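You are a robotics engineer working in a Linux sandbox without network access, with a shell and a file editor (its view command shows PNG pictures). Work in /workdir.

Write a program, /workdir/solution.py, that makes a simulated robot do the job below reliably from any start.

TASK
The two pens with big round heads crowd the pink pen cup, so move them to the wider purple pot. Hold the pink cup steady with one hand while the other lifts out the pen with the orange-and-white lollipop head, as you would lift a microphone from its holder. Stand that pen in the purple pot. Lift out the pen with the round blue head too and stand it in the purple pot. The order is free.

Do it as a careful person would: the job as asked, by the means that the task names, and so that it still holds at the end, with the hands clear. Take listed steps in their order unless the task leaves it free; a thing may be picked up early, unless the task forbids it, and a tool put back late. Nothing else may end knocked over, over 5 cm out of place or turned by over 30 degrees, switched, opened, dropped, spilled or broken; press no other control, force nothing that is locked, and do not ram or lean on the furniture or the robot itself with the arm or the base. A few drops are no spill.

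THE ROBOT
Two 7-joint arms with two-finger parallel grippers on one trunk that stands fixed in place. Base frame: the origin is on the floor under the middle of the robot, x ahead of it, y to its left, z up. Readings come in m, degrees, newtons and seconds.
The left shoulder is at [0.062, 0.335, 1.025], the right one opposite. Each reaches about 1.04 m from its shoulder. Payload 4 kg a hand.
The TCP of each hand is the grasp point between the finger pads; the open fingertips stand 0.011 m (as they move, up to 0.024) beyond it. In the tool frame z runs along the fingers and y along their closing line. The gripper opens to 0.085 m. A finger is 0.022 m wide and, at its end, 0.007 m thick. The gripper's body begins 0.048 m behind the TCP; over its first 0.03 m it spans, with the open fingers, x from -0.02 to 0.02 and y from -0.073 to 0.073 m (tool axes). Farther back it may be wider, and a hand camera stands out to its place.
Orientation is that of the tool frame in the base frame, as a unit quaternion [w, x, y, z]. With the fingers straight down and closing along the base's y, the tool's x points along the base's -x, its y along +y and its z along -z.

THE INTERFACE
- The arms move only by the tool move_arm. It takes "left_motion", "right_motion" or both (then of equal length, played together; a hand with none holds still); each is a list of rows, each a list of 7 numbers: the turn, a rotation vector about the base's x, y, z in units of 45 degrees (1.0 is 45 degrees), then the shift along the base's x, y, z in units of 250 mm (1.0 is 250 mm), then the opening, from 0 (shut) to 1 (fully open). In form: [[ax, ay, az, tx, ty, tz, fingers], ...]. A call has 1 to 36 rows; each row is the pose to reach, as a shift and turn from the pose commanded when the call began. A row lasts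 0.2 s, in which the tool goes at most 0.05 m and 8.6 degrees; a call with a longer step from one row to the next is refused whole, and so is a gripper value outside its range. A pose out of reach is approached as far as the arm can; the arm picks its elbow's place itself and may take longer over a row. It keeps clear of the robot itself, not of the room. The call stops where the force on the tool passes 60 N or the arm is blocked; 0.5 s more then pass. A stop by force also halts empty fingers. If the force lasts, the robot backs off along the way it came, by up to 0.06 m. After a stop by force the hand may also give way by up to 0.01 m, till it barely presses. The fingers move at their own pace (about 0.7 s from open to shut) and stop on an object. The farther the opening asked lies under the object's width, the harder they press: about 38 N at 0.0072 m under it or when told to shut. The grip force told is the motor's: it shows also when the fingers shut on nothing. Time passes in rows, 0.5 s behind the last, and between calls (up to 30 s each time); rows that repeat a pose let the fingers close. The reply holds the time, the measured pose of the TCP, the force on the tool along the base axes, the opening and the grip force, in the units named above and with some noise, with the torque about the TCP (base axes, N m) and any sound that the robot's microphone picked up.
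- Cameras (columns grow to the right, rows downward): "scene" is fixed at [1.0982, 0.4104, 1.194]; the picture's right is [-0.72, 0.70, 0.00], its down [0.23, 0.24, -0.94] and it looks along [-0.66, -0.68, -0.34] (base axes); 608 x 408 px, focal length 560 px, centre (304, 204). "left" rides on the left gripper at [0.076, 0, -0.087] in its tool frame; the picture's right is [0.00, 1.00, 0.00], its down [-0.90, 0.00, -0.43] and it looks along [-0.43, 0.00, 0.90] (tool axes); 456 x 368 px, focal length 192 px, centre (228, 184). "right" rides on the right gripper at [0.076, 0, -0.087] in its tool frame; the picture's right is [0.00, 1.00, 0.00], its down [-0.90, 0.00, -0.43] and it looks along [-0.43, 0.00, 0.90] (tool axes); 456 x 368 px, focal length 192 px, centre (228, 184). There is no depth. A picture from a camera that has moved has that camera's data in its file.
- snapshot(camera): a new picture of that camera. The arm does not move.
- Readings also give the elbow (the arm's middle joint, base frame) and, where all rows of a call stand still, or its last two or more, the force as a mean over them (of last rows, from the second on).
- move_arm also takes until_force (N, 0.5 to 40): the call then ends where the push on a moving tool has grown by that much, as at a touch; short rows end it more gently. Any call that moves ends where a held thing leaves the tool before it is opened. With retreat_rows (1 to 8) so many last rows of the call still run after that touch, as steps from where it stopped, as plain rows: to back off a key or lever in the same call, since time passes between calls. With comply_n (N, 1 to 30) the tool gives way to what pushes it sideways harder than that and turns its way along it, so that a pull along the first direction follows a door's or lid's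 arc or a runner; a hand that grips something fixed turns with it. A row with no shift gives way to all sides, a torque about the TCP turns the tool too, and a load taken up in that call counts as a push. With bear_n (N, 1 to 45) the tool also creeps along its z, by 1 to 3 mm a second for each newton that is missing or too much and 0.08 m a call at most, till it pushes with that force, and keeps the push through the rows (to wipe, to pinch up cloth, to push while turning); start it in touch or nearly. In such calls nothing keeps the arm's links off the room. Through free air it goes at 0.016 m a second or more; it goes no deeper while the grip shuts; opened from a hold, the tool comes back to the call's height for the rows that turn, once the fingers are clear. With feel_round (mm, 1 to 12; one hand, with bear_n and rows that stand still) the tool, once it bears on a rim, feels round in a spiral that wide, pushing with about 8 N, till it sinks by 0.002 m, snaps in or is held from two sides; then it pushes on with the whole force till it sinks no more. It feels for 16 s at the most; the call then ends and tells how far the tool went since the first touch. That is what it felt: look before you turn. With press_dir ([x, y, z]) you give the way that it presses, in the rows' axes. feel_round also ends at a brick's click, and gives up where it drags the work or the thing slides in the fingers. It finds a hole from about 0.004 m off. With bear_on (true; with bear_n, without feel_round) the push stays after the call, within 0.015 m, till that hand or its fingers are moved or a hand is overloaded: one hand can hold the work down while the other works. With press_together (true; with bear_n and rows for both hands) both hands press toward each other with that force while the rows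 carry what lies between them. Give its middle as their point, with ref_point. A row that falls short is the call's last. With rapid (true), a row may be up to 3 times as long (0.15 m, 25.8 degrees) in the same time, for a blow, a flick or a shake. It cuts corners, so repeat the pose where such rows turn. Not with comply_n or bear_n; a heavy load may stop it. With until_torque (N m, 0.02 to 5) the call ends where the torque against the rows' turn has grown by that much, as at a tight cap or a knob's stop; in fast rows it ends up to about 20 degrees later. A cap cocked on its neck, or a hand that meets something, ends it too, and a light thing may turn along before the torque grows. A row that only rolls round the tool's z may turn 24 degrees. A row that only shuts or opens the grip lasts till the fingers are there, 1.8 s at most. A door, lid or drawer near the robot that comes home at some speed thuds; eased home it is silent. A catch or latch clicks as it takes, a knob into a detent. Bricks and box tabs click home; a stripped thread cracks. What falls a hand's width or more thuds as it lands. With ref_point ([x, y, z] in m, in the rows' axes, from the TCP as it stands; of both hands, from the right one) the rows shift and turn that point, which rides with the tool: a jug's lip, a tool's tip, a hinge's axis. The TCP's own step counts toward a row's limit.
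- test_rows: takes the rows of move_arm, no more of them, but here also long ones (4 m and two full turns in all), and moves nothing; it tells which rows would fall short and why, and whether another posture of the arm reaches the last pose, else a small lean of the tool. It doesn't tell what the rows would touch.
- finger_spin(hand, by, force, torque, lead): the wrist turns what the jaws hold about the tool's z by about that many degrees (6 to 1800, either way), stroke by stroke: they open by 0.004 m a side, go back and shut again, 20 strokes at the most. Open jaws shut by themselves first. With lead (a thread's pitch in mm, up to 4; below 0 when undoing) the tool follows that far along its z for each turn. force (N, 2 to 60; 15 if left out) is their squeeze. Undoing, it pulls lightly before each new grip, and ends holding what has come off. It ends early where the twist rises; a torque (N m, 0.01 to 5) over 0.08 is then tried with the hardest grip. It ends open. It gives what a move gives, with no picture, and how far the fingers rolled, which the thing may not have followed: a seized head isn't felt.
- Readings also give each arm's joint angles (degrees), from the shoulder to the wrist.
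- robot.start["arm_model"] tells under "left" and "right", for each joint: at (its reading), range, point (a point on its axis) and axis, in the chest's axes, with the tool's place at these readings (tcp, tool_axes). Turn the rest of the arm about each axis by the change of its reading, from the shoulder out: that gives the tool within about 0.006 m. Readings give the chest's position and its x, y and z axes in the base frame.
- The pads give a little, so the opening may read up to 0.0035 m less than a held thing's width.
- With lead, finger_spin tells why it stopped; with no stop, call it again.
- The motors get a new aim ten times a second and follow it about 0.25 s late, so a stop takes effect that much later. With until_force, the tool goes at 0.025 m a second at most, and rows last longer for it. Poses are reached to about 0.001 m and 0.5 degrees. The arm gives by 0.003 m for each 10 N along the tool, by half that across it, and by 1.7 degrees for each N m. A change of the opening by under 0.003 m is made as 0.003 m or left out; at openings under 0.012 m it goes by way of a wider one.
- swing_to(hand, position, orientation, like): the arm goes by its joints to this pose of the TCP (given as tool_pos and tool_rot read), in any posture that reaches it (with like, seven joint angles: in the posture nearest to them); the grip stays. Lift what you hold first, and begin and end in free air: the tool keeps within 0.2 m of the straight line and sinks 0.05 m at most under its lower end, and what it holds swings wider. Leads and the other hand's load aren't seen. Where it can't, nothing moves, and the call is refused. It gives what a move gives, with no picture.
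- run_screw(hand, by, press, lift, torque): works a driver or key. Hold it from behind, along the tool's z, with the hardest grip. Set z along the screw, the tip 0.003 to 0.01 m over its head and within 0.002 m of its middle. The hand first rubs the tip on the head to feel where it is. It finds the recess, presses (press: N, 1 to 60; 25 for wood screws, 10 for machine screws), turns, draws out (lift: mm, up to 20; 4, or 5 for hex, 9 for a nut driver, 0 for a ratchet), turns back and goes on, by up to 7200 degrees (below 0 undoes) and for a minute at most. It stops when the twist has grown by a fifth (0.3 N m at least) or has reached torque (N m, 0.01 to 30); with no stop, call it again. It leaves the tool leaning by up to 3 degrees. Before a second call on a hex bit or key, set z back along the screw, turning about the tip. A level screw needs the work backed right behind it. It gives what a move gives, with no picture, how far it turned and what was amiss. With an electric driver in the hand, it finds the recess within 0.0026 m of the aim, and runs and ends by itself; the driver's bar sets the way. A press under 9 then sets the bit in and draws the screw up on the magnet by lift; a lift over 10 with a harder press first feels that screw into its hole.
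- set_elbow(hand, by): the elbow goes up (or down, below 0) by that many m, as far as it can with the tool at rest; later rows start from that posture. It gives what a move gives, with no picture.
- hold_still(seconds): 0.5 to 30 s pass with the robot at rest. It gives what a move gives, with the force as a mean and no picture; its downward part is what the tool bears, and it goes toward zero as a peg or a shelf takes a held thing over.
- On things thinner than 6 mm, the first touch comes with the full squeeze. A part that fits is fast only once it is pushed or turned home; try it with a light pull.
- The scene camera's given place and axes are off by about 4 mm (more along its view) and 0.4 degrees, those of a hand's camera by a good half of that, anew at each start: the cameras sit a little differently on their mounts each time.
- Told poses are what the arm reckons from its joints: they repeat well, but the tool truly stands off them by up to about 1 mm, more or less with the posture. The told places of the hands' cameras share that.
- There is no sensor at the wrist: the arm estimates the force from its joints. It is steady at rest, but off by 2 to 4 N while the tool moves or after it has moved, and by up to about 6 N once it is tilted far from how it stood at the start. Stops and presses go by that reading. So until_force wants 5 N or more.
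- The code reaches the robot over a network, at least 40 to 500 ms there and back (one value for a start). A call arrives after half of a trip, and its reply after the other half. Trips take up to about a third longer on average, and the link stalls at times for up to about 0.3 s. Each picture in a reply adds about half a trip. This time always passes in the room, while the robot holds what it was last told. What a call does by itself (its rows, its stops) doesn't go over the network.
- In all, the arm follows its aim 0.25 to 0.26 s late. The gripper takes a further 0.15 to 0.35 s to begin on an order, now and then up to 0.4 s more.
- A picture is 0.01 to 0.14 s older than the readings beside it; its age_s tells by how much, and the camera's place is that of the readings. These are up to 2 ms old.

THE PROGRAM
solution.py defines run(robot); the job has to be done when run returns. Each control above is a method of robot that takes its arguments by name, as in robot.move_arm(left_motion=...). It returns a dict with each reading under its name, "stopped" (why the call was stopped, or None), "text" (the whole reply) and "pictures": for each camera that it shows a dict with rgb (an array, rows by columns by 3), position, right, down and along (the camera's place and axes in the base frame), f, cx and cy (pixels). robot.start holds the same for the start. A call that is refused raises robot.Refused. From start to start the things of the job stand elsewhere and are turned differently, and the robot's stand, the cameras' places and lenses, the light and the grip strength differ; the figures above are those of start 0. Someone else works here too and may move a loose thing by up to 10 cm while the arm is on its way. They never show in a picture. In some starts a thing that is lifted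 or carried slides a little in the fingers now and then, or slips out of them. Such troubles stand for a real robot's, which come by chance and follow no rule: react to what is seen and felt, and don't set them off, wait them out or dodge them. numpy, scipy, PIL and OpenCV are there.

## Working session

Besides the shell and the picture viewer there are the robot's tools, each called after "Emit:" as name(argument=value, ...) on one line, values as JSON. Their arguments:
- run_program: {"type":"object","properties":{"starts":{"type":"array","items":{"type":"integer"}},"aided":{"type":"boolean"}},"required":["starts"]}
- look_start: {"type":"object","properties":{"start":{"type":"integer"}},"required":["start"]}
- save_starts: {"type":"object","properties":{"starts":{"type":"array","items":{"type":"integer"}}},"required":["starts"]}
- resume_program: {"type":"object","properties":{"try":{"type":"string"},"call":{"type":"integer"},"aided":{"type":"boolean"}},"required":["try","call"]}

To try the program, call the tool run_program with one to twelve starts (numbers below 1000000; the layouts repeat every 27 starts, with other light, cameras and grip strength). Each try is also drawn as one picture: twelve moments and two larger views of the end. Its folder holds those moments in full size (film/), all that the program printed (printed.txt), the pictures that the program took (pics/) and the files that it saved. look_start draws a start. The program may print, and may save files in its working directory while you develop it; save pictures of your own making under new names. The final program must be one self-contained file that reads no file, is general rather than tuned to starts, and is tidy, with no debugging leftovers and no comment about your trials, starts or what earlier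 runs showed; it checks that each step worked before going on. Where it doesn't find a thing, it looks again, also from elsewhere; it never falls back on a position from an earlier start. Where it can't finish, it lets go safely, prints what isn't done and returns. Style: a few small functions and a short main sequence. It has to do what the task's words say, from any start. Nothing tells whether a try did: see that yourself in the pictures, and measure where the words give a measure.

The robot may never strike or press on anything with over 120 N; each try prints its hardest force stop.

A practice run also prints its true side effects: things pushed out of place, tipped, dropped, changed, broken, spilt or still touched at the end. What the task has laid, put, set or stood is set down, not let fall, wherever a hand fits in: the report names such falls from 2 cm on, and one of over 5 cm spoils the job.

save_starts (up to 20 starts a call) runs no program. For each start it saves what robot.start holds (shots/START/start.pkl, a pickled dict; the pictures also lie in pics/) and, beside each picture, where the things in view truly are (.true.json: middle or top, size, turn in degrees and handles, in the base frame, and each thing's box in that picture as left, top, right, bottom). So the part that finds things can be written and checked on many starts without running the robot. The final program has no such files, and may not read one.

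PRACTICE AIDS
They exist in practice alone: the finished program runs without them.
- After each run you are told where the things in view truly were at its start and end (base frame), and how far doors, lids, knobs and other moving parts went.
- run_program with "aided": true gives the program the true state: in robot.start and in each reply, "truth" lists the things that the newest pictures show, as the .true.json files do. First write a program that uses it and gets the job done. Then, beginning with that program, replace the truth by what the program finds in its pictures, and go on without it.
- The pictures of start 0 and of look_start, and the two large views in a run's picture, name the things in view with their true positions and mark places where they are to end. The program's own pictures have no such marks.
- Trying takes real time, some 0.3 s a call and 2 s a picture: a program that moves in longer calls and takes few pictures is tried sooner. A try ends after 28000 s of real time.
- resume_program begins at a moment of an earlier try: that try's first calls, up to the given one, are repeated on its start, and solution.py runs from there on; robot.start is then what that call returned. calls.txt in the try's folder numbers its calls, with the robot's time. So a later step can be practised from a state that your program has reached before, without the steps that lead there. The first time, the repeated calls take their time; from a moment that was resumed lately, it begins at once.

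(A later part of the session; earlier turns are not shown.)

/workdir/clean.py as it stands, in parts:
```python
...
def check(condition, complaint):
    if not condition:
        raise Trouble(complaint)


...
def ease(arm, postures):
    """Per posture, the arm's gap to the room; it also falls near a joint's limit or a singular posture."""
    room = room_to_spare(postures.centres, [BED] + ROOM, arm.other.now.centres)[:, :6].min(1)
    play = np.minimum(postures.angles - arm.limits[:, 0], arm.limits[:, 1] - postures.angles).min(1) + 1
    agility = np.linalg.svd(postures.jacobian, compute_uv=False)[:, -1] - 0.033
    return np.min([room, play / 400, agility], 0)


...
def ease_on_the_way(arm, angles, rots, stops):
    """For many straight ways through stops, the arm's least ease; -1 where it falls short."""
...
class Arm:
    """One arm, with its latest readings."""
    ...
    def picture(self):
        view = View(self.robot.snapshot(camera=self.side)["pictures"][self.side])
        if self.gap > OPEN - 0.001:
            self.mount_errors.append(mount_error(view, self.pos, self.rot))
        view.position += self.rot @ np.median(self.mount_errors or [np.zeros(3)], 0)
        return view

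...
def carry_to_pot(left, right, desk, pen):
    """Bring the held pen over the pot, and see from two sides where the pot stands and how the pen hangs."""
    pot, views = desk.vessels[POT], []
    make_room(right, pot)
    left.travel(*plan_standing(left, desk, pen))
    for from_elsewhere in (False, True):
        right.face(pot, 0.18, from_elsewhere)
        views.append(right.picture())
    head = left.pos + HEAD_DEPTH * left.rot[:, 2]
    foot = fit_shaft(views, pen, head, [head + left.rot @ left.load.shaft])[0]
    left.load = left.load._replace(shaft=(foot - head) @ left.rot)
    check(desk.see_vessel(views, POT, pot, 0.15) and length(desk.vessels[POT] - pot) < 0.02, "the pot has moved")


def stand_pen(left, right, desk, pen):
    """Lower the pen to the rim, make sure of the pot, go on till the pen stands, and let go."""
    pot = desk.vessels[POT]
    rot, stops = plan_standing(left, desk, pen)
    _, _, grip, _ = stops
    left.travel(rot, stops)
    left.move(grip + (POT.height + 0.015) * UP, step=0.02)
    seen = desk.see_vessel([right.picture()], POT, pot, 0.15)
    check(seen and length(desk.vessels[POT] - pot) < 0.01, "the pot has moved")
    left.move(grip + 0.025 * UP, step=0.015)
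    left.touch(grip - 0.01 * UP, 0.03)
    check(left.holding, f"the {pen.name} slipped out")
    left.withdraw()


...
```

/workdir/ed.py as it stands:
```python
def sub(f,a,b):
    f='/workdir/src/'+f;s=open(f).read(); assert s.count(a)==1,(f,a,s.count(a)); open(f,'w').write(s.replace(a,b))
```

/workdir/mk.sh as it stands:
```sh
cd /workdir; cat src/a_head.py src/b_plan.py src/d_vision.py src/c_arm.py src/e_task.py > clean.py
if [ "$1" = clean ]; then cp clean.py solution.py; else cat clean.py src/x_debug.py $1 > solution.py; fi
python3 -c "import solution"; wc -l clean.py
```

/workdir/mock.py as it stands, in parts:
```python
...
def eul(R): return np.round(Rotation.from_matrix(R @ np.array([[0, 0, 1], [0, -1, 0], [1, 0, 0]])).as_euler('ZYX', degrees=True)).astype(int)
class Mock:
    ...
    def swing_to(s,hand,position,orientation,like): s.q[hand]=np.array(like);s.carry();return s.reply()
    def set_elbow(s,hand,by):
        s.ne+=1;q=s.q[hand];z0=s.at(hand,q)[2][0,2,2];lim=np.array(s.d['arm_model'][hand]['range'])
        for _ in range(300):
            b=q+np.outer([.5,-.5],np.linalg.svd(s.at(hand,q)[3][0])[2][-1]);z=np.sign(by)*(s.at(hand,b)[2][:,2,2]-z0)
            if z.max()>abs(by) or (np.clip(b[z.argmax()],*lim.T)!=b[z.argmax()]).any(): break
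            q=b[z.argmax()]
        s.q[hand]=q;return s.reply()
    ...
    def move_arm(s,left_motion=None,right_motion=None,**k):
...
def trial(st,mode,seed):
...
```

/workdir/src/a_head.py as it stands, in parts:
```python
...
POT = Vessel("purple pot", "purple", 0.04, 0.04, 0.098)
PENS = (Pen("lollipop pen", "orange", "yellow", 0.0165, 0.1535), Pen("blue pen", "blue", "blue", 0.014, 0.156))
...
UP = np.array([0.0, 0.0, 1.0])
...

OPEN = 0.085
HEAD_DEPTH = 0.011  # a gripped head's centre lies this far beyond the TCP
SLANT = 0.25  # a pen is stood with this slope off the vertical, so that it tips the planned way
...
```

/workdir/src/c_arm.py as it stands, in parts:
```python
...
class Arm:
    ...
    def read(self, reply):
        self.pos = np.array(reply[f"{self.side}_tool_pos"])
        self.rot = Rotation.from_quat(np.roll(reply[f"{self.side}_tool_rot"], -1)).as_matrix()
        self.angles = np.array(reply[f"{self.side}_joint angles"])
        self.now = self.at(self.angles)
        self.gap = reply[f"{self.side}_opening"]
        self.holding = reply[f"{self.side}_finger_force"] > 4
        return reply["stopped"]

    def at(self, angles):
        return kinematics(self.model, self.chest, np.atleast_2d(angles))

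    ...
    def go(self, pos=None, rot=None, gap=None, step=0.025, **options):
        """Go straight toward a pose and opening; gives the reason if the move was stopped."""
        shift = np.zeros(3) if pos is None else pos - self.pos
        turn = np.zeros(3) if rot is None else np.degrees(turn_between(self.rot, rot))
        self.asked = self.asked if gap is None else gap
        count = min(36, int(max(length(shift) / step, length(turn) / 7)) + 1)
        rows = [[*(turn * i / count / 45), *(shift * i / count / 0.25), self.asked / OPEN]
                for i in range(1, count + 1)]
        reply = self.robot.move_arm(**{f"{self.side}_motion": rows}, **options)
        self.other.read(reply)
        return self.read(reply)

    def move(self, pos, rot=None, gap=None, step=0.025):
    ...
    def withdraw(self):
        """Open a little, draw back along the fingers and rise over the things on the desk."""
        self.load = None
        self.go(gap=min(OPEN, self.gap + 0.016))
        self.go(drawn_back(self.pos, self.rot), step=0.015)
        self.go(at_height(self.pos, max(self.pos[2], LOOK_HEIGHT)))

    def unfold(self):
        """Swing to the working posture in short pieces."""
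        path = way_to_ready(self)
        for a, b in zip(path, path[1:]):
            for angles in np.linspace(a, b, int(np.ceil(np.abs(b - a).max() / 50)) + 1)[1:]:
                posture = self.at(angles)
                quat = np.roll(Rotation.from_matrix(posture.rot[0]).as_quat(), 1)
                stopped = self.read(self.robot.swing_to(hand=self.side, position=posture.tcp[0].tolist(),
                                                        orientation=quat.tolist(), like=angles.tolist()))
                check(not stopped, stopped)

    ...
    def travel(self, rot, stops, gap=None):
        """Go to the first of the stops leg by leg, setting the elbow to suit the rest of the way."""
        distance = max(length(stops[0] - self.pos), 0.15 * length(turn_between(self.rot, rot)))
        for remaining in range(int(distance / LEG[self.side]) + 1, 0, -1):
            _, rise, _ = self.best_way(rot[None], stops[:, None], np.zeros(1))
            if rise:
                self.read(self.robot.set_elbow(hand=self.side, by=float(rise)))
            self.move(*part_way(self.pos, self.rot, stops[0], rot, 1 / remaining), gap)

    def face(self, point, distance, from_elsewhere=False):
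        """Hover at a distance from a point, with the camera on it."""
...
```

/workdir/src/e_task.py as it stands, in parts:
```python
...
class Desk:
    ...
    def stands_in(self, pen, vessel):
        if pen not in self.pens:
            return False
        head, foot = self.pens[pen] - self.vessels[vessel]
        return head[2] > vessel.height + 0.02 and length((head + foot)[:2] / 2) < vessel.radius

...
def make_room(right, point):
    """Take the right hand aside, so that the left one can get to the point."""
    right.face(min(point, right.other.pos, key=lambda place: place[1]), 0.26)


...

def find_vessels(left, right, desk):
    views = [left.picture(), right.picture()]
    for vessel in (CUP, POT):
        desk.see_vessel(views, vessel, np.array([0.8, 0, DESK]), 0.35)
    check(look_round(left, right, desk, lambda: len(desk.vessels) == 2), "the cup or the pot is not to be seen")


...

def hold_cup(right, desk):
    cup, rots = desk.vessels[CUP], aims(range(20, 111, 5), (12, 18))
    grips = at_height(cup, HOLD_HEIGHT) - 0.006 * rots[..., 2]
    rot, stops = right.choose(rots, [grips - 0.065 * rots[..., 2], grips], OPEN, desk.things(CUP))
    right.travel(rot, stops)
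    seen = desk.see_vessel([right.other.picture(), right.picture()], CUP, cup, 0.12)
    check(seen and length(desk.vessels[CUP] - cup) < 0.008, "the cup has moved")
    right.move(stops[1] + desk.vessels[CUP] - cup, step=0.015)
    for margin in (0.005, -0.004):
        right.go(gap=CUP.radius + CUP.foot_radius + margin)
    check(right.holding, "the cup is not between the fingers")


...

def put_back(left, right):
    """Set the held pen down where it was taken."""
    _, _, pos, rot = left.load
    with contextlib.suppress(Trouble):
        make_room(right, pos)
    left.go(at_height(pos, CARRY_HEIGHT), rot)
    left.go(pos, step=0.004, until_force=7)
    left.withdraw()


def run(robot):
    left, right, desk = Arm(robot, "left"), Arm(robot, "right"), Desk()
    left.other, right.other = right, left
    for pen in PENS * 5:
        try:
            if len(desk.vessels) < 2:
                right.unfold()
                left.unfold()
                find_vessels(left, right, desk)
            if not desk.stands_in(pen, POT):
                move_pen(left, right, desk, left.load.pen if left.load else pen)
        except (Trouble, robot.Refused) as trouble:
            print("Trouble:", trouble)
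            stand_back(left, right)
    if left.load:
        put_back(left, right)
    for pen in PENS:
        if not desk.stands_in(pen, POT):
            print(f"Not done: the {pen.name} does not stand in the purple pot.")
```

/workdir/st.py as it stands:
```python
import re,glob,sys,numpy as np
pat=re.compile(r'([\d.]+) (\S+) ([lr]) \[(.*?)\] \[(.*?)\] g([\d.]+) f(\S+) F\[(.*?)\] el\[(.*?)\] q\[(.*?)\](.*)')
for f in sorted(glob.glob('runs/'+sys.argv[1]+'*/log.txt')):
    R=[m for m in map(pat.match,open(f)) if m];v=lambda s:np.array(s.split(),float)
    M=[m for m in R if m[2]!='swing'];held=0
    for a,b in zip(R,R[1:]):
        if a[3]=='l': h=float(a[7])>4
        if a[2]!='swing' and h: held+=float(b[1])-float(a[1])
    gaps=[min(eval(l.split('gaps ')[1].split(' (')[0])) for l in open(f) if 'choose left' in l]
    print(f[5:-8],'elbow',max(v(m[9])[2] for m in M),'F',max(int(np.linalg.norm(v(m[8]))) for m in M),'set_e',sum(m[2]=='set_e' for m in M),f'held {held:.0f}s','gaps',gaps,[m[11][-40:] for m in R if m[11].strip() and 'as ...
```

Emit:
run_program(starts=[5,7,8,23,24,26], aided=true)

```text
start 5: the program ran to its end; ended at 233 s after 135 calls; force stops 0; side effects: none; picture: runs/018_start5/film.png
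truly, at the start (base frame, m): pink pen cup middle [0.75, -0.03, 0.784], turned -90.0 degrees; lollipop pen middle [0.74, -0.043, 0.817], turned -93.0 degrees; pen pot middle [0.694, 0.096, 0.779], turned 155.0 degrees; blue topper pen middle [0.765, -0.041, 0.818], turned -91.0 degrees; lilac pen middle [0.734, -0.022, 0.813], turned -90.0 degrees; white pen middle [0.747, -0.013, 0.807], turned -90.0 degrees; bookmark ribbon middle [0.593, -0.363, 0.716]; notebook cover middle [0.783, -0.302, 0.748], turned to -0.0 degrees (shut 0.0, open 182.0); black notebook middle [0.783, -0.303, 0.738], turned -103.0 degrees
truly, at the end (base frame, m): pink pen cup middle [0.748, -0.029, 0.784], turned -90.0 degrees; lollipop pen middle [0.705, 0.104, 0.804], turned -1.0 degrees; pen pot middle [0.694, 0.096, 0.779], turned 155.0 degrees; blue topper pen middle [0.679, 0.091, 0.804], turned -62.0 degrees; lilac pen middle [0.734, -0.016, 0.813], turned -99.0 degrees; white pen middle [0.748, -0.01, 0.807], turned -86.0 degrees; notebook cover middle [0.783, -0.302, 0.748], turned to -0.0 degrees (shut 0.0, open 182.0); black notebook middle [0.783, -0.303, 0.738], turned -103.0 degrees; bookmark ribbon middle [0.593, -0.363, 0.716]; wooden hanger middle [0.723, 0.421, 0.736], turned 157.0 degrees
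truly, parts that move: notebook cover turns from 0 (shut) to 182 (open) degrees: -0 at the start, -0 to -0 on the way, -0 at the end; lamp shade turns from 0 (shut) to -33 (open) degrees: -0 at the start, -0 to -0 on the way, -0 at the end; shoe box lid turns from 0 (shut) to 100 (open) degrees: 31.4 at the start, 31.4 to 31.4 on the way, 31.4 at the end; top pink drawer slides from 0 (shut) to 360 (open) mm: 0 at the start, 0 to 0 on the way, 0 at the end; monitor power button slides from 0 (shut) to 2 (open) mm: -0 at the start, -0 to -0 on the way, -0 at the end
!!MOVED 113 lilac pen [0.732, -0.021, 0.813] -> [0.735, -0.017, 0.813]
Trouble: TEST DROP blue pen
END [('loll', 35, [11, 8, 25]), ('blue', 35, [-15, -5, 25])]

start 7: the program ran to its end; ended at 242 s after 143 calls; force stops 0; side effects: none; picture: runs/018_start7/film.png
truly, at the start (base frame, m): pink pen cup middle [0.75, -0.08, 0.784], turned -90.0 degrees; lollipop pen middle [0.74, -0.093, 0.817], turned -93.0 degrees; pen pot middle [0.953, 0.061, 0.779], turned -178.0 degrees; blue topper pen middle [0.765, -0.091, 0.818], turned -91.0 degrees; lilac pen middle [0.734, -0.072, 0.813], turned -90.0 degrees; white pen middle [0.747, -0.063, 0.807], turned -90.0 degrees
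truly, at the end (base frame, m): pink pen cup middle [0.75, -0.079, 0.784], turned -91.0 degrees; lollipop pen middle [0.944, 0.071, 0.804], turned -96.0 degrees; pen pot middle [0.953, 0.061, 0.779], turned -178.0 degrees; blue topper pen middle [0.962, 0.078, 0.806], turned -128.0 degrees; monitor middle [1.176, -0.016, 0.886], turned -89.0 degrees; notebook cover middle [0.783, -0.352, 0.748], turned to -0.0 degrees (shut 0.0, open 182.0); black notebook middle [0.783, -0.352, 0.738], turned -103.0 degrees; wooden hanger middle [0.723, 0.371, 0.736], turned 158.0 degrees; monitor cord middle [1.132, -0.165, 0.655]
truly, parts that move: notebook cover turns from 0 (shut) to 182 (open) degrees: -0 at the start, -0 to -0 on the way, -0 at the end; monitor power button slides from 0 (shut) to 2 (open) mm: -0 at the start, -0 to -0 on the way, -0 at the end; top pink drawer slides from 0 (shut) to 360 (open) mm: 0 at the start, 0 to 0 on the way, 0 at the end
Trouble: TEST DROP blue pen
END [('loll', 35, [-9, 10, 25]), ('blue', 33, [9, 17, 27])]

start 8: the program ran to its end; ended at 770 s after 415 calls; force stops 0; side effects: lolly pen on the floor; picture: runs/018_start8/film.png
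truly, at the start (base frame, m): pink pen cup middle [0.75, -0.08, 0.784], turned -90.0 degrees; lollipop pen middle [0.74, -0.093, 0.817], turned -93.0 degrees; pen pot middle [0.746, 0.089, 0.779], turned 98.0 degrees; blue topper pen middle [0.765, -0.091, 0.818], turned -91.0 degrees; bookmark ribbon middle [0.593, -0.413, 0.716]; lilac pen middle [0.734, -0.072, 0.813], turned -90.0 degrees; white pen middle [0.747, -0.063, 0.807], turned -90.0 degrees; notebook cover middle [0.783, -0.352, 0.748], turned to -0.0 degrees (shut 0.0, open 182.0); wooden hanger middle [0.723, 0.371, 0.736], turned 157.0 degrees; black notebook middle [0.783, -0.353, 0.738], turned -103.0 degrees
truly, at the end (base frame, m): pink pen cup middle [0.749, -0.079, 0.784], turned -90.0 degrees; pen pot middle [0.746, 0.089, 0.779], turned 98.0 degrees; blue topper pen middle [0.754, 0.078, 0.803], turned -116.0 degrees; notebook cover middle [0.783, -0.352, 0.748], turned to -0.0 degrees (shut 0.0, open 182.0); lilac pen middle [0.733, -0.07, 0.813], turned -89.0 degrees; black notebook middle [0.783, -0.353, 0.738], turned -103.0 degrees; white pen middle [0.746, -0.062, 0.807], turned -86.0 degrees; bookmark ribbon middle [0.593, -0.413, 0.716]; top pink drawer middle [0.798, -0.586, 0.606], slid to 0.0 (shut 0.0, open 0.36)
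truly, parts that move: notebook cover turns from 0 (shut) to 182 (open) degrees: -0 at the start, -0 to -0 on the way, -0 at the end; shoe box lid turns from 0 (shut) to 100 (open) degrees: 31.4 at the start, 31.4 to 31.4 on the way, 31.4 at the end; top pink drawer slides from 0 (shut) to 360 (open) mm: 0 at the start, 0 to 0 on the way, 0 at the end; monitor power button slides from 0 (shut) to 2 (open) mm: -0 at the start, -0 to -0 on the way, -0 at the end
Trouble: TEST DROP lollipop pen
Trouble: the lollipop pen is not to be seen
Trouble: the lollipop pen is not to be seen
Trouble: the lollipop pen is not to be seen
Trouble: the lollipop pen is not to be seen
Not done: the lollipop pen does not stand in the purple pot.
END [('loll', 84, [-655, -776, -765]), ('blue', 36, [8, -11, 24])]

start 23: the program ran to its end; ended at 261 s after 151 calls; force stops 0; side effects: none; picture: runs/018_start23/film.png
truly, at the start (base frame, m): pink pen cup middle [0.75, -0.08, 0.784], turned -90.0 degrees; lollipop pen middle [0.74, -0.093, 0.817], turned -93.0 degrees; pen pot middle [0.794, 0.118, 0.779], turned 64.0 degrees; blue topper pen middle [0.765, -0.091, 0.818], turned -91.0 degrees; bookmark ribbon middle [0.593, -0.413, 0.716]; wooden hanger middle [0.723, 0.371, 0.736], turned 157.0 degrees; white pen middle [0.747, -0.063, 0.807], turned -90.0 degrees; lilac pen middle [0.734, -0.072, 0.813], turned -90.0 degrees; notebook cover middle [0.783, -0.352, 0.748], turned to -0.0 degrees (shut 0.0, open 182.0); black notebook middle [0.783, -0.353, 0.738], turned -103.0 degrees
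truly, at the end (base frame, m): pink pen cup middle [0.749, -0.08, 0.784], turned -90.0 degrees; lollipop pen middle [0.809, 0.121, 0.804], turned -78.0 degrees; pen pot middle [0.794, 0.118, 0.779], turned 64.0 degrees; blue topper pen middle [0.783, 0.107, 0.804], turned -10.0 degrees; white pen middle [0.747, -0.062, 0.807], turned -87.0 degrees; lilac pen middle [0.733, -0.072, 0.813], turned -90.0 degrees; wooden hanger middle [0.723, 0.371, 0.736], turned 157.0 degrees; notebook cover middle [0.783, -0.352, 0.748], turned to -0.0 degrees (shut 0.0, open 182.0); black notebook middle [0.783, -0.353, 0.738], turned -103.0 degrees; monitor middle [1.176, -0.017, 0.886], turned -89.0 degrees
truly, parts that move: notebook cover turns from 0 (shut) to 182 (open) degrees: -0 at the start, -0 to -0 on the way, -0 at the end; shoe box lid turns from 0 (shut) to 100 (open) degrees: 31.4 at the start, 31.4 to 31.4 on the way, 31.4 at the end; top pink drawer slides from 0 (shut) to 360 (open) mm: 0 at the start, 0 to 0 on the way, 0 at the end; monitor power button slides from 0 (shut) to 2 (open) mm: -0 at the start, -0 to -0 on the way, -0 at the end
Trouble: TEST DROP blue pen
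END [('loll', 35, [15, 3, 25]), ('blue', 35, [-11, -11, 25])]

start 24: the program ran to its end; ended at 454 s after 251 calls; force stops 0; side effects: none; picture: runs/018_start24/film.png
truly, at the start (base frame, m): pink pen cup middle [0.75, -0.08, 0.784], turned -90.0 degrees; lollipop pen middle [0.74, -0.093, 0.817], turned -93.0 degrees; pen pot middle [0.818, 0.043, 0.779], turned -84.0 degrees; blue topper pen middle [0.765, -0.091, 0.818], turned -91.0 degrees; white pen middle [0.747, -0.063, 0.807], turned -90.0 degrees; lilac pen middle [0.734, -0.072, 0.813], turned -90.0 degrees; bookmark ribbon middle [0.593, -0.413, 0.716]; wooden hanger middle [0.723, 0.371, 0.736], turned 157.0 degrees
truly, at the end (base frame, m): pink pen cup middle [0.751, -0.08, 0.784], turned -91.0 degrees; lollipop pen middle [1.089, 0.084, 0.741], turned -85.0 degrees; pen pot middle [0.818, 0.043, 0.779], turned -84.0 degrees; blue topper pen middle [0.803, 0.044, 0.804], turned 58.0 degrees; monitor middle [1.176, -0.017, 0.886], turned -89.0 degrees; notebook cover middle [0.783, -0.352, 0.748], turned to -0.0 degrees (shut 0.0, open 182.0); black notebook middle [0.783, -0.353, 0.738], turned -103.0 degrees; monitor cord middle [1.132, -0.165, 0.655]; lamp shade middle [1.066, -0.526, 1.137], turned to -0.0 degrees (shut 0.0, open -33.0); lamp cord middle [1.139, -0.412, 0.699]
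truly, parts that move: notebook cover turns from 0 (shut) to 182 (open) degrees: -0 at the start, -0 to -0 on the way, -0 at the end; lamp shade turns from 0 (shut) to -33 (open) degrees: -0 at the start, -0 to -0 on the way, -0 at the end; shoe box lid turns from 0 (shut) to 100 (open) degrees: 31.4 at the start, 31.4 to 31.4 on the way, 31.4 at the end; top pink drawer slides from 0 (shut) to 360 (open) mm: 0 at the start, 0 to 0 on the way, 0 at the end; monitor power button slides from 0 (shut) to 2 (open) mm: -0 at the start, -0 to -0 on the way, -0 at the end
Trouble: TEST DROP lollipop pen
Trouble: no free way for the left hand
Trouble: no free way for the left hand
Trouble: no free way for the left hand
Trouble: no free way for the right hand
Not done: the lollipop pen does not stand in the purple pot.
END [('loll', 85, [271, 41, -38]), ('blue', 35, [-15, 1, 25])]

start 26: the program ran to its end; ended at 634 s after 415 calls; force stops 0; side effects: lolly pen on the floor; picture: runs/018_start26/film.png
truly, at the start (base frame, m): pink pen cup middle [0.75, -0.08, 0.784], turned -90.0 degrees; lollipop pen middle [0.74, -0.093, 0.817], turned -93.0 degrees; pen pot middle [0.729, 0.082, 0.779], turned -14.0 degrees; blue topper pen middle [0.765, -0.091, 0.818], turned -91.0 degrees; white pen middle [0.747, -0.063, 0.807], turned -90.0 degrees; bookmark ribbon middle [0.593, -0.413, 0.716]; lilac pen middle [0.734, -0.072, 0.813], turned -90.0 degrees; wooden hanger middle [0.723, 0.371, 0.736], turned 157.0 degrees
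truly, at the end (base frame, m): pink pen cup middle [0.75, -0.08, 0.784], turned -91.0 degrees; pen pot middle [0.729, 0.082, 0.779], turned -14.0 degrees; blue topper pen middle [0.742, 0.074, 0.804], turned -144.0 degrees; notebook cover middle [0.783, -0.352, 0.748], turned to -0.0 degrees (shut 0.0, open 182.0); lilac pen middle [0.733, -0.071, 0.813], turned -91.0 degrees; black notebook middle [0.783, -0.353, 0.738], turned -103.0 degrees; white pen middle [0.747, -0.062, 0.807], turned -87.0 degrees; top pink drawer middle [0.798, -0.586, 0.606], slid to 0.0 (shut 0.0, open 0.36)
truly, parts that move: notebook cover turns from 0 (shut) to 182 (open) degrees: -0 at the start, -0 to -0 on the way, -0 at the end; monitor power button slides from 0 (shut) to 2 (open) mm: -0 at the start, -0 to -0 on the way, -0 at the end; top pink drawer slides from 0 (shut) to 360 (open) mm: 0 at the start, 0 to 0 on the way, 0 at the end; lamp post turns from 0 (shut) to 80 (open) degrees: 0 at the start, 0 to 0 on the way, 0 at the end
Trouble: TEST DROP lollipop pen
Trouble: the lollipop pen is not to be seen
Trouble: the lollipop pen is not to be seen
Trouble: the lollipop pen is not to be seen
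Trouble: the lollipop pen is not to be seen
Not done: the lollipop pen does not stand in the purple pot.
END [('loll', 85, [-932, -2, -768]), ('blue', 35, [13, -8, 25])]
```

```bash
cd /workdir && OMP_NUM_THREADS=1 python3 t2.py 'runs/01[78]*' | head -28; python3 st.py 018; for s in 5 7 23; do grep -A1 "fit_ball blue v\[[0-9]*, " runs/018_start$s/log.txt | cut -c1-90 | tail -9; done
```

```text
1747 [0.002 0.003 0.004 0.007]
0.056 018_start7/l 160.6 l 0.06 13 0.107 [ -5  62 -79  65  70  46 -27] [  2  44 -48  89  94  24 -78] [  6  -7  14   0  -6 -10  -2] [-0.03 -0.03  0.03]
0.053 018_start24/ 122.6 l 0.06 20 0.123 [ -4  58 -75  61  71  49 -29] [  2  41 -43  80  87  31 -74] [  6  -6  16   0  -9 -10   0] [-0.03 -0.03  0.03]
0.046 017_start312 178.7 l 0.06 13 0.092 [   6   74 -102   39   74   60   -4] [ -6  61 -80  72  81  39 -40] [  0  -6  11   0 -10  -8   1] [-0.02 -0.01  0.04]
0.044 018_start7/l 210.2 r 0.12 39 0.129 [-24  88 -85  55  14  30  76] [ -2  63 -52  96 -17 -54  53] [ 3 -5  9  0  0  2 -9] [-0.01  0.02  0.03]
0.044 018_start8/l 143.9 r 0.13 39 0.154 [-33  90 -90  69  17  45  78] [-21  64 -63 127   3 -56  54] [  2  -6   6   0   4   0 -10] [-0.01  0.02  0.04]
0.043 018_start23/ 255.0 r 0.16 42 0.129 [-11  50 -48 114   0 -38  37] [-32  91 -92  56  16  58  81] [ -1  -6  14   0 -17  -3   9] [-0.   -0.01  0.04]
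0.042 017_start307 217.6 l 0.03 14 0.156 [  -7   64  -95  127  117   98 -123] [   2   56  -82  134  118   98 -128] [ 0 -6  5  0 -1 -7 -4] [-0.02 -0.    0.04]
0.039 018_start5/l 230.3 l 0.03 7 0.182 [ -17  102 -125  125  138  101  -55] [ -20   97 -118  129  140  103  -67] [-3 -4  5  0 -3 -5 -6] [-0.    0.02  0.03]
0.038 017_start318 130.1 l 0.05 19 0.139 [ -1  65 -77 103 131  70 -98] [ -8  62 -75  85  99  40 -59] [ 1 -5  8  0 -5 -7 -2] [-0.02 -0.01  0.03]
0.037 018_start24/ 96.2 l 0.06 18 0.143 [ -1  65 -78 103 131  70 -97] [ -8  63 -76  84  98  42 -58] [ 1 -5  8  0 -5 -7 -1] [-0.01 -0.01  0.03]
0.035 018_start8/l 133.7 l 0.06 14 0.132 [ -8  64 -88  65  76  50 -26] [-11  51 -71  77  80  41 -48] [ 1 -5  8  0 -7 -6  1] [-0.02 -0.01  0.03]
0.035 018_start23/ 232.1 r 0.12 41 0.126 [-24  92 -94  54  22  52  78] [-11  50 -48 114   0 -38  37] [  4  -4   7   0   6   0 -10] [-0.01  0.02  0.02]
0.033 018_start23/ 178.4 l 0.05 6 0.215 [   3   95 -113  103  150   98  -67] [   0   93 -106  115  151   98  -76] [-2 -4  5  0 -3 -3 -5] [0.   0.01 0.03]
0.032 018_start7/l 85.5 r 0.11 41 0.126 [-24  89 -87  54  17  32  74] [ -2  63 -51  95 -17 -54  53] [ 3 -4  7  0  0  2 -7] [-0.01  0.02  0.02]
0.032 017_start315 135.8 r 0.06 13 0.141 [-45  89 -88  90  39  15  51] [-41  92 -94  63  21  50  77] [ -1  -4   9   0 -12  -2   7] [-0.   -0.01  0.03]
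0.031 017_start313 105.5 r 0.04 13 0.188 [154 -91  98  88   6 -29  82] [163 -99  92  94   9 -57  89] [ 0 -4 -5  0  0  1  7] [-0.   -0.   -0.03]
0.03 017_start314 217.4 r 0.05 15 0.163 [126 -81  97 105  30  12  54] [130 -88  91  79  17  48  77] [  0   4   6   0 -10  -2   7] [-0.   -0.    0.03]
0.03 017_start315 243.0 r 0.05 13 0.142 [-45  88 -88  89  37  16  53] [-41  92 -93  64  20  49  76] [ -1  -4   8   0 -11  -2   7] [-0.   -0.    0.03]
0.029 018_start8/l 131.6 l 0.05 11 0.107 [   0   74 -103   46   74   61   -4] [ -8  64 -88  65  76  50 -26] [ 0 -4  8  0 -8 -5  1] [-0.01 -0.    0.03]
0.028 018_start26/ 93.3 l 0.05 23 0.116 [ -1  64 -76 103 130  69 -99] [-12  64 -75  88 100  32 -57] [ 1 -4  6  0 -3 -5 -2] [-0.01 -0.01  0.03]
0.028 018_start26/ 140.8 r 0.18 39 0.168 [155 -53 118 131  -4 -47  49] [128 -91  89  82  17  50  80] [ 0  4  6  0 -9 -2  6] [-0.   -0.    0.03]
0.028 017_start307 181.9 l 0.06 21 0.07 [   9   80 -127   28   78   77   22] [  -8   78 -111   68   85   61  -24] [-2 -3  7  0 -6 -5  0] [-0.01  0.01  0.02]
0.027 017_start314 98.0 r 0.05 17 0.145 [140 -96  79  68  30  57  72] [131 -89  89 100  51  20  39] [  0  -4  -4   0  14   3 -12] [ 0.   -0.   -0.03]
0.027 017_start316 219.8 r 0.05 15 0.179 [158 -88 100  84   8 -17  76] [166 -96  95  95  10 -51  84] [ 0 -4 -5  0 -1  1  6] [-0.   -0.   -0.03]
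0.027 017_start315 109.7 r 0.05 17 0.061 [-18  91 -94  24  16  75  86] [-35  92 -93  74  33  28  61] [  0   4  -6   0  14   2 -10] [ 0.    0.   -0.03]
0.026 018_start24/ 75.0 l 0.05 14 0.129 [  1  54 -71  81 107  43 -38] [ -2  59 -77  90 120  53 -61] [-1  3 -5  0  2  4  3] [ 0.01  0.01 -0.02]
0.026 018_start23/ 84.0 r 0.12 39 0.126 [-24  92 -95  54  23  52  77] [-17  63 -59 116   5 -49  50] [ 2 -3  4  0  2  0 -6] [-0.01  0.01  0.02]
018_start23 elbow 1.33 F 6 set_e 7 held 106s gaps [4, 32, 36, 9, 36, 19, 9, 13] []
018_start24 elbow 1.34 F 6 set_e 5 held 42s gaps [3, 12, 32, 28] []
018_start26 elbow 1.32 F 8 set_e 23 held 51s gaps [6, 32, 5, 44, 40] []
018_start5 elbow 1.32 F 4 set_e 6 held 81s gaps [2, 43, 41, 16, 14, 42, 29] []
018_start7 elbow 1.33 F 6 set_e 6 held 85s gaps [0, 37, 37, 19, 19, 24, 15] []
018_start8 elbow 1.33 F 4 set_e 13 held 60s gaps [11, 43, 14, 44, 36] []
--
  fit_ball blue v[12, 13] [ 0.772 -0.045  0.889] 0.639 (0.4s)
  fit_shaft blue pen v[12, 13] [ 0.759 -0.036  0.733] 0.027 (0.3s)
--
  fit_ball blue v[17, 18] [ 0.786 -0.039  0.878] 0.611 (0.3s)
  fit_shaft blue pen v[17, 18] [ 0.728 -0.028  0.733] 0.034 (0.3s)
--
  fit_ball blue v[25, 26] [0.65  0.062 0.861] 0.564 (0.4s)
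  fit_shaft blue pen v[25, 26] [0.712 0.125 0.732] 0.027 (0.5s)
--
  fit_ball blue v[12, 13] [ 0.779 -0.087  0.888] 0.647 (0.3s)
  fit_shaft blue pen v[12, 13] [ 0.756 -0.083  0.734] 0.034 (0.3s)
--
  fit_ball blue v[17, 18] [ 0.787 -0.082  0.879] 0.644 (0.3s)
  fit_shaft blue pen v[17, 18] [ 0.73  -0.081  0.734] 0.033 (0.3s)
--
  fit_ball blue v[25, 26] [0.95  0.116 0.866] 0.542 (0.4s)
  fit_shaft blue pen v[25, 26] [0.976 0.034 0.735] 0.044 (0.5s)
--
  fit_ball blue v[17, 18] [ 0.637 -0.097  0.744] 0.493 (0.4s)
  fit_shaft blue pen v[17, 18] [ 0.761 -0.002  0.735] 0.084 (0.4s)
--
  fit_ball blue v[19, 20] [ 0.637 -0.097  0.744] 0.458 (0.4s)
  fit_shaft blue pen v[19, 20] [ 0.76  -0.003  0.733] 0.074 (0.4s)
--
  fit_ball blue v[25, 26] [0.745 0.094 0.862] 0.553 (0.4s)
  fit_shaft blue pen v[25, 26] [0.828 0.128 0.735] 0.029 (0.4s)
```

```bash
cd /workdir && python3 - <<'E'
from ed import sub
s=open('src/e_task.py').read()
i=s.index('def put_back(');j=s.index('def run(')
s=s[:i]+'''def put_back(left, right):
    """Set the held pen down where it was taken."""
    _, _, pos, rot = left.load
    with contextlib.suppress(Trouble):
        make_room(right, pos)
        left.travel(rot, np.array([pos + 0.18 * UP, pos]))
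    left.go(pos, rot, step=0.004, until_force=7)
    left.withdraw()


def finish(left, right, desk):
    """End with empty hands well clear of the things, and tell what is not done."""
    if left.load:
        put_back(left, right)
    with contextlib.suppress(Trouble):
        make_room(right, left.pos)
        left.face(left.pos, 0.08)
    for pen in PENS:
        if not desk.stands_in(pen, POT):
            print(f"Not done: the {pen.name} does not stand in the {POT.name}.")


'''+s[j:s.index("    if left.load:\n        put_back(left, right)\n    for pen")]+"    finish(left, right, desk)\n"
open('src/e_task.py','w').write(s)
sub('e_task.py','''def hold_cup(right, desk):
''','''def hold_cup(right, desk):
    """Close the right hand lightly round the cup, after a last look that it still stands there."""
''')
sub('e_task.py','''def find_vessels(left, right, desk):
''','''def find_vessels(left, right, desk):
    """Find the cup and the pot from where the hands are, or else by looking round."""
''')
sub('e_task.py','''    for pen in PENS * 5:
''','''    for pen in PENS * ATTEMPTS:
''')
sub('a_head.py','''OPEN = 0.085
''','''ATTEMPTS, OPEN = 5, 0.085
''')
# a refused call is a Trouble like any other
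sub('c_arm.py','''    def at(self, angles):''','''    def order(self, control, **arguments):
        """Call one of the robot's controls; gives the reason if it was stopped."""
        try:
            reply = control(**arguments)
        except self.robot.Refused as refusal:
            return f"refused: {refusal}"
        self.read(reply)
        self.other.read(reply)
        return reply["stopped"]

    def at(self, angles):''')
sub('c_arm.py','''> 4
        return reply["stopped"]
''','''> 4
''')
sub('c_arm.py','''        reply = self.robot.move_arm(**{f"{self.side}_motion": rows}, **options)
        self.other.read(reply)
        return self.read(reply)
''','''        return self.order(self.robot.move_arm, **{f"{self.side}_motion": rows}, **options)
''')
sub('c_arm.py','''                stopped = self.read(self.robot.swing_to(hand=self.side, position=posture.tcp[0].tolist(),
                                                        orientation=quat.tolist(), like=angles.tolist()))
''','''                stopped = self.order(self.robot.swing_to, hand=self.side, position=posture.tcp[0].tolist(),
                                     orientation=quat.tolist(), like=angles.tolist())
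''')
sub('c_arm.py','self.read(self.robot.set_elbow(hand=self.side, by=float(rise)))','self.order(self.robot.set_elbow, hand=self.side, by=float(rise))')
sub('e_task.py','except (Trouble, robot.Refused) as trouble','except Trouble as trouble')
E
sh mk.sh clean; tail -62 solution.py; export OMP_NUM_THREADS=1; (timeout 570 python3 mock.py plain "range(0,14)" > m1.txt 2>&1 &) ; timeout 570 python3 mock.py slid "range(9,23)" > m2.txt 2>&1; sleep 10; cat m1.txt m2.txt
```

```text
786 clean.py
            return
        if desk.stands_in(pen, CUP):
            hold_cup(right, desk)
            lift_pen(left, desk, pen)
            right.withdraw()
        else:
            make_room(right, desk.pens[pen][0])
            lift_pen(left, desk, pen)
    carry_to_pot(left, right, desk, pen)
    stand_pen(left, right, desk, pen)
    look_into(left, right, desk, POT)


def stand_back(left, right):
    """Bring both hands clear; a pen that is safely gripped stays in the hand."""
    left.go()
    if left.load and left.holding:
        left.go(at_height(left.pos, CARRY_HEIGHT), step=0.02)
    else:
        left.load = None
    for arm in (left, right):
        if arm.pos[2] < LOOK_HEIGHT - 0.01:
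            arm.withdraw()


def put_back(left, right):
    """Set the held pen down where it was taken."""
    _, _, pos, rot = left.load
    with contextlib.suppress(Trouble):
        make_room(right, pos)
        left.travel(rot, np.array([pos + 0.18 * UP, pos]))
    left.go(pos, rot, step=0.004, until_force=7)
    left.withdraw()


def finish(left, right, desk):
    """End with empty hands well clear of the things, and tell what is not done."""
    if left.load:
        put_back(left, right)
    with contextlib.suppress(Trouble):
        make_room(right, left.pos)
        left.face(left.pos, 0.08)
    for pen in PENS:
        if not desk.stands_in(pen, POT):
            print(f"Not done: the {pen.name} does not stand in the {POT.name}.")


def run(robot):
    left, right, desk = Arm(robot, "left"), Arm(robot, "right"), Desk()
    left.other, right.other = right, left
    for pen in PENS * ATTEMPTS:
        try:
            if len(desk.vessels) < 2:
                right.unfold()
                left.unfold()
                find_vessels(left, right, desk)
            if not desk.stands_in(pen, POT):
                move_pen(left, right, desk, left.load.pen if left.load else pen)
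        except Trouble as trouble:
            print("Trouble:", trouble)
            stand_back(left, right)
    finish(left, right, desk)
plain 9 9 ok  n85 e7 worst 9 ('l', 'hand', 'move', 'lift_pen') 20s cup[ 0.7  -0.13] pot[0.616 0.064] ['the right arm  carry_to_pot>face>travel>move']
plain 14 of 14
slid 18 18 ok  n105 e8 worst 4 ('l', 'held-hand', 'move', 'lift_pen') 33s cup[ 0.8  -0.13] pot[0.852 0.032] ['the right arm  carry_to_pot>face>travel>move']
slid 14 of 14
```

```bash
cd /workdir && cat > t3.py <<'E'
exec(open('mock.py').read().split("if __name__")[0])
import builtins
V=False
_mv=Arm.move
def mv(self,pos,rot=None,gap=None,step=.025):
    a,p,r=self.angles,self.pos,self.rot
    e=ease_on_the_way(self,a[None],(r if rot is None else rot)[None],[pos[None]]);e0=ease(self,self.now)
    try:_mv(self,pos,rot,gap,step)
    except Trouble: builtins.print(self.side,a.round(),p,eul(r),'->',pos,eul(rot),'got',self.pos,self.angles.round(),e,e0);raise
Arm.move=mv
trial(9,'plain',9);trial(18,'slid',18)
E
OMP_NUM_THREADS=1 python3 t3.py
```

```text
right [-42.  65. -56.  99. -48.  41. 130.] [ 0.585 -0.113  0.97 ] [80 12  0] -> [ 0.478 -0.052  0.97 ] [40 30  0] got [ 0.539 -0.087  0.97 ] [-49.  84. -92. 124. -65. -21. 145.] [0.008] [0.042]
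plain 9 9 ok  n85 e7 worst 9 ('l', 'hand', 'move', 'mv') 20s cup[ 0.7  -0.13] pot[0.616 0.064] ['the right arm  carry_to_pot>face>travel>mv>move']
right [ -30.  100. -112.   60.   48.   51.   62.] [ 0.791 -0.137  0.97 ] [70 12  0] -> [ 0.696 -0.058  0.97 ] [30 12  0] got [ 0.743 -0.098  0.97 ] [-34.  71. -65.  97.  57. -14.  14.] [0.045] [0.062]
right [ -30.  100. -111.   60.   47.   50.   62.] [ 0.79  -0.137  0.97 ] [70 12  0] -> [ 0.696 -0.058  0.97 ] [30 12  0] got [ 0.743 -0.098  0.97 ] [-35.  72. -66.  97.  55. -13.  17.] [0.048] [0.062]
right [ -30.  100. -112.   60.   48.   51.   62.] [ 0.79  -0.137  0.97 ] [70 12  0] -> [ 0.696 -0.058  0.97 ] [30 12  0] got [ 0.743 -0.098  0.97 ] [-34.  71. -65.  97.  57. -14.  14.] [0.046] [0.062]
right [ -31.  100. -110.   60.   46.   50.   62.] [ 0.79  -0.137  0.97 ] [70 12  0] -> [ 0.696 -0.058  0.97 ] [30 12  0] got [ 0.743 -0.098  0.97 ] [-35.  73. -67.  97.  54. -13.  19.] [0.048] [0.062]
right [ -30.  101. -114.   60.   51.   52.   60.] [ 0.79  -0.137  0.97 ] [70 12  0] -> [ 0.696 -0.058  0.97 ] [30 12  0] got [ 0.743 -0.098  0.97 ] [-33.  68. -60.  97.  63. -19.   5.] [0.029] [0.06]
slid 18 18 ok  n105 e8 worst 4 ('l', 'held-hand', 'move', 'mv') 33s cup[ 0.8  -0.13] pot[0.852 0.032] ['the right arm  carry_to_pot>face>travel>mv>move']
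```

```bash
cd /workdir && python3 - <<'E'
from ed import sub
sub('e_task.py','''    pot, views = desk.vessels[POT], []
''','''    pot = desk.vessels[POT]
''')
sub('e_task.py','''    for from_elsewhere in (False, True):
        right.face(pot, 0.18, from_elsewhere)
        views.append(right.picture())
''','''    right.face(pot, 0.18)
    views = [right.picture()]
    with contextlib.suppress(Trouble):  # part of the way round also gives a second view
        right.face(pot, 0.18, from_elsewhere=True)
    views.append(right.picture())
    check(left.holding, f"the {pen.name} slipped out")
''')
E
sh mk.sh clean; cmp solution.py clean.py && echo same
```

```text
789 clean.py
same
```

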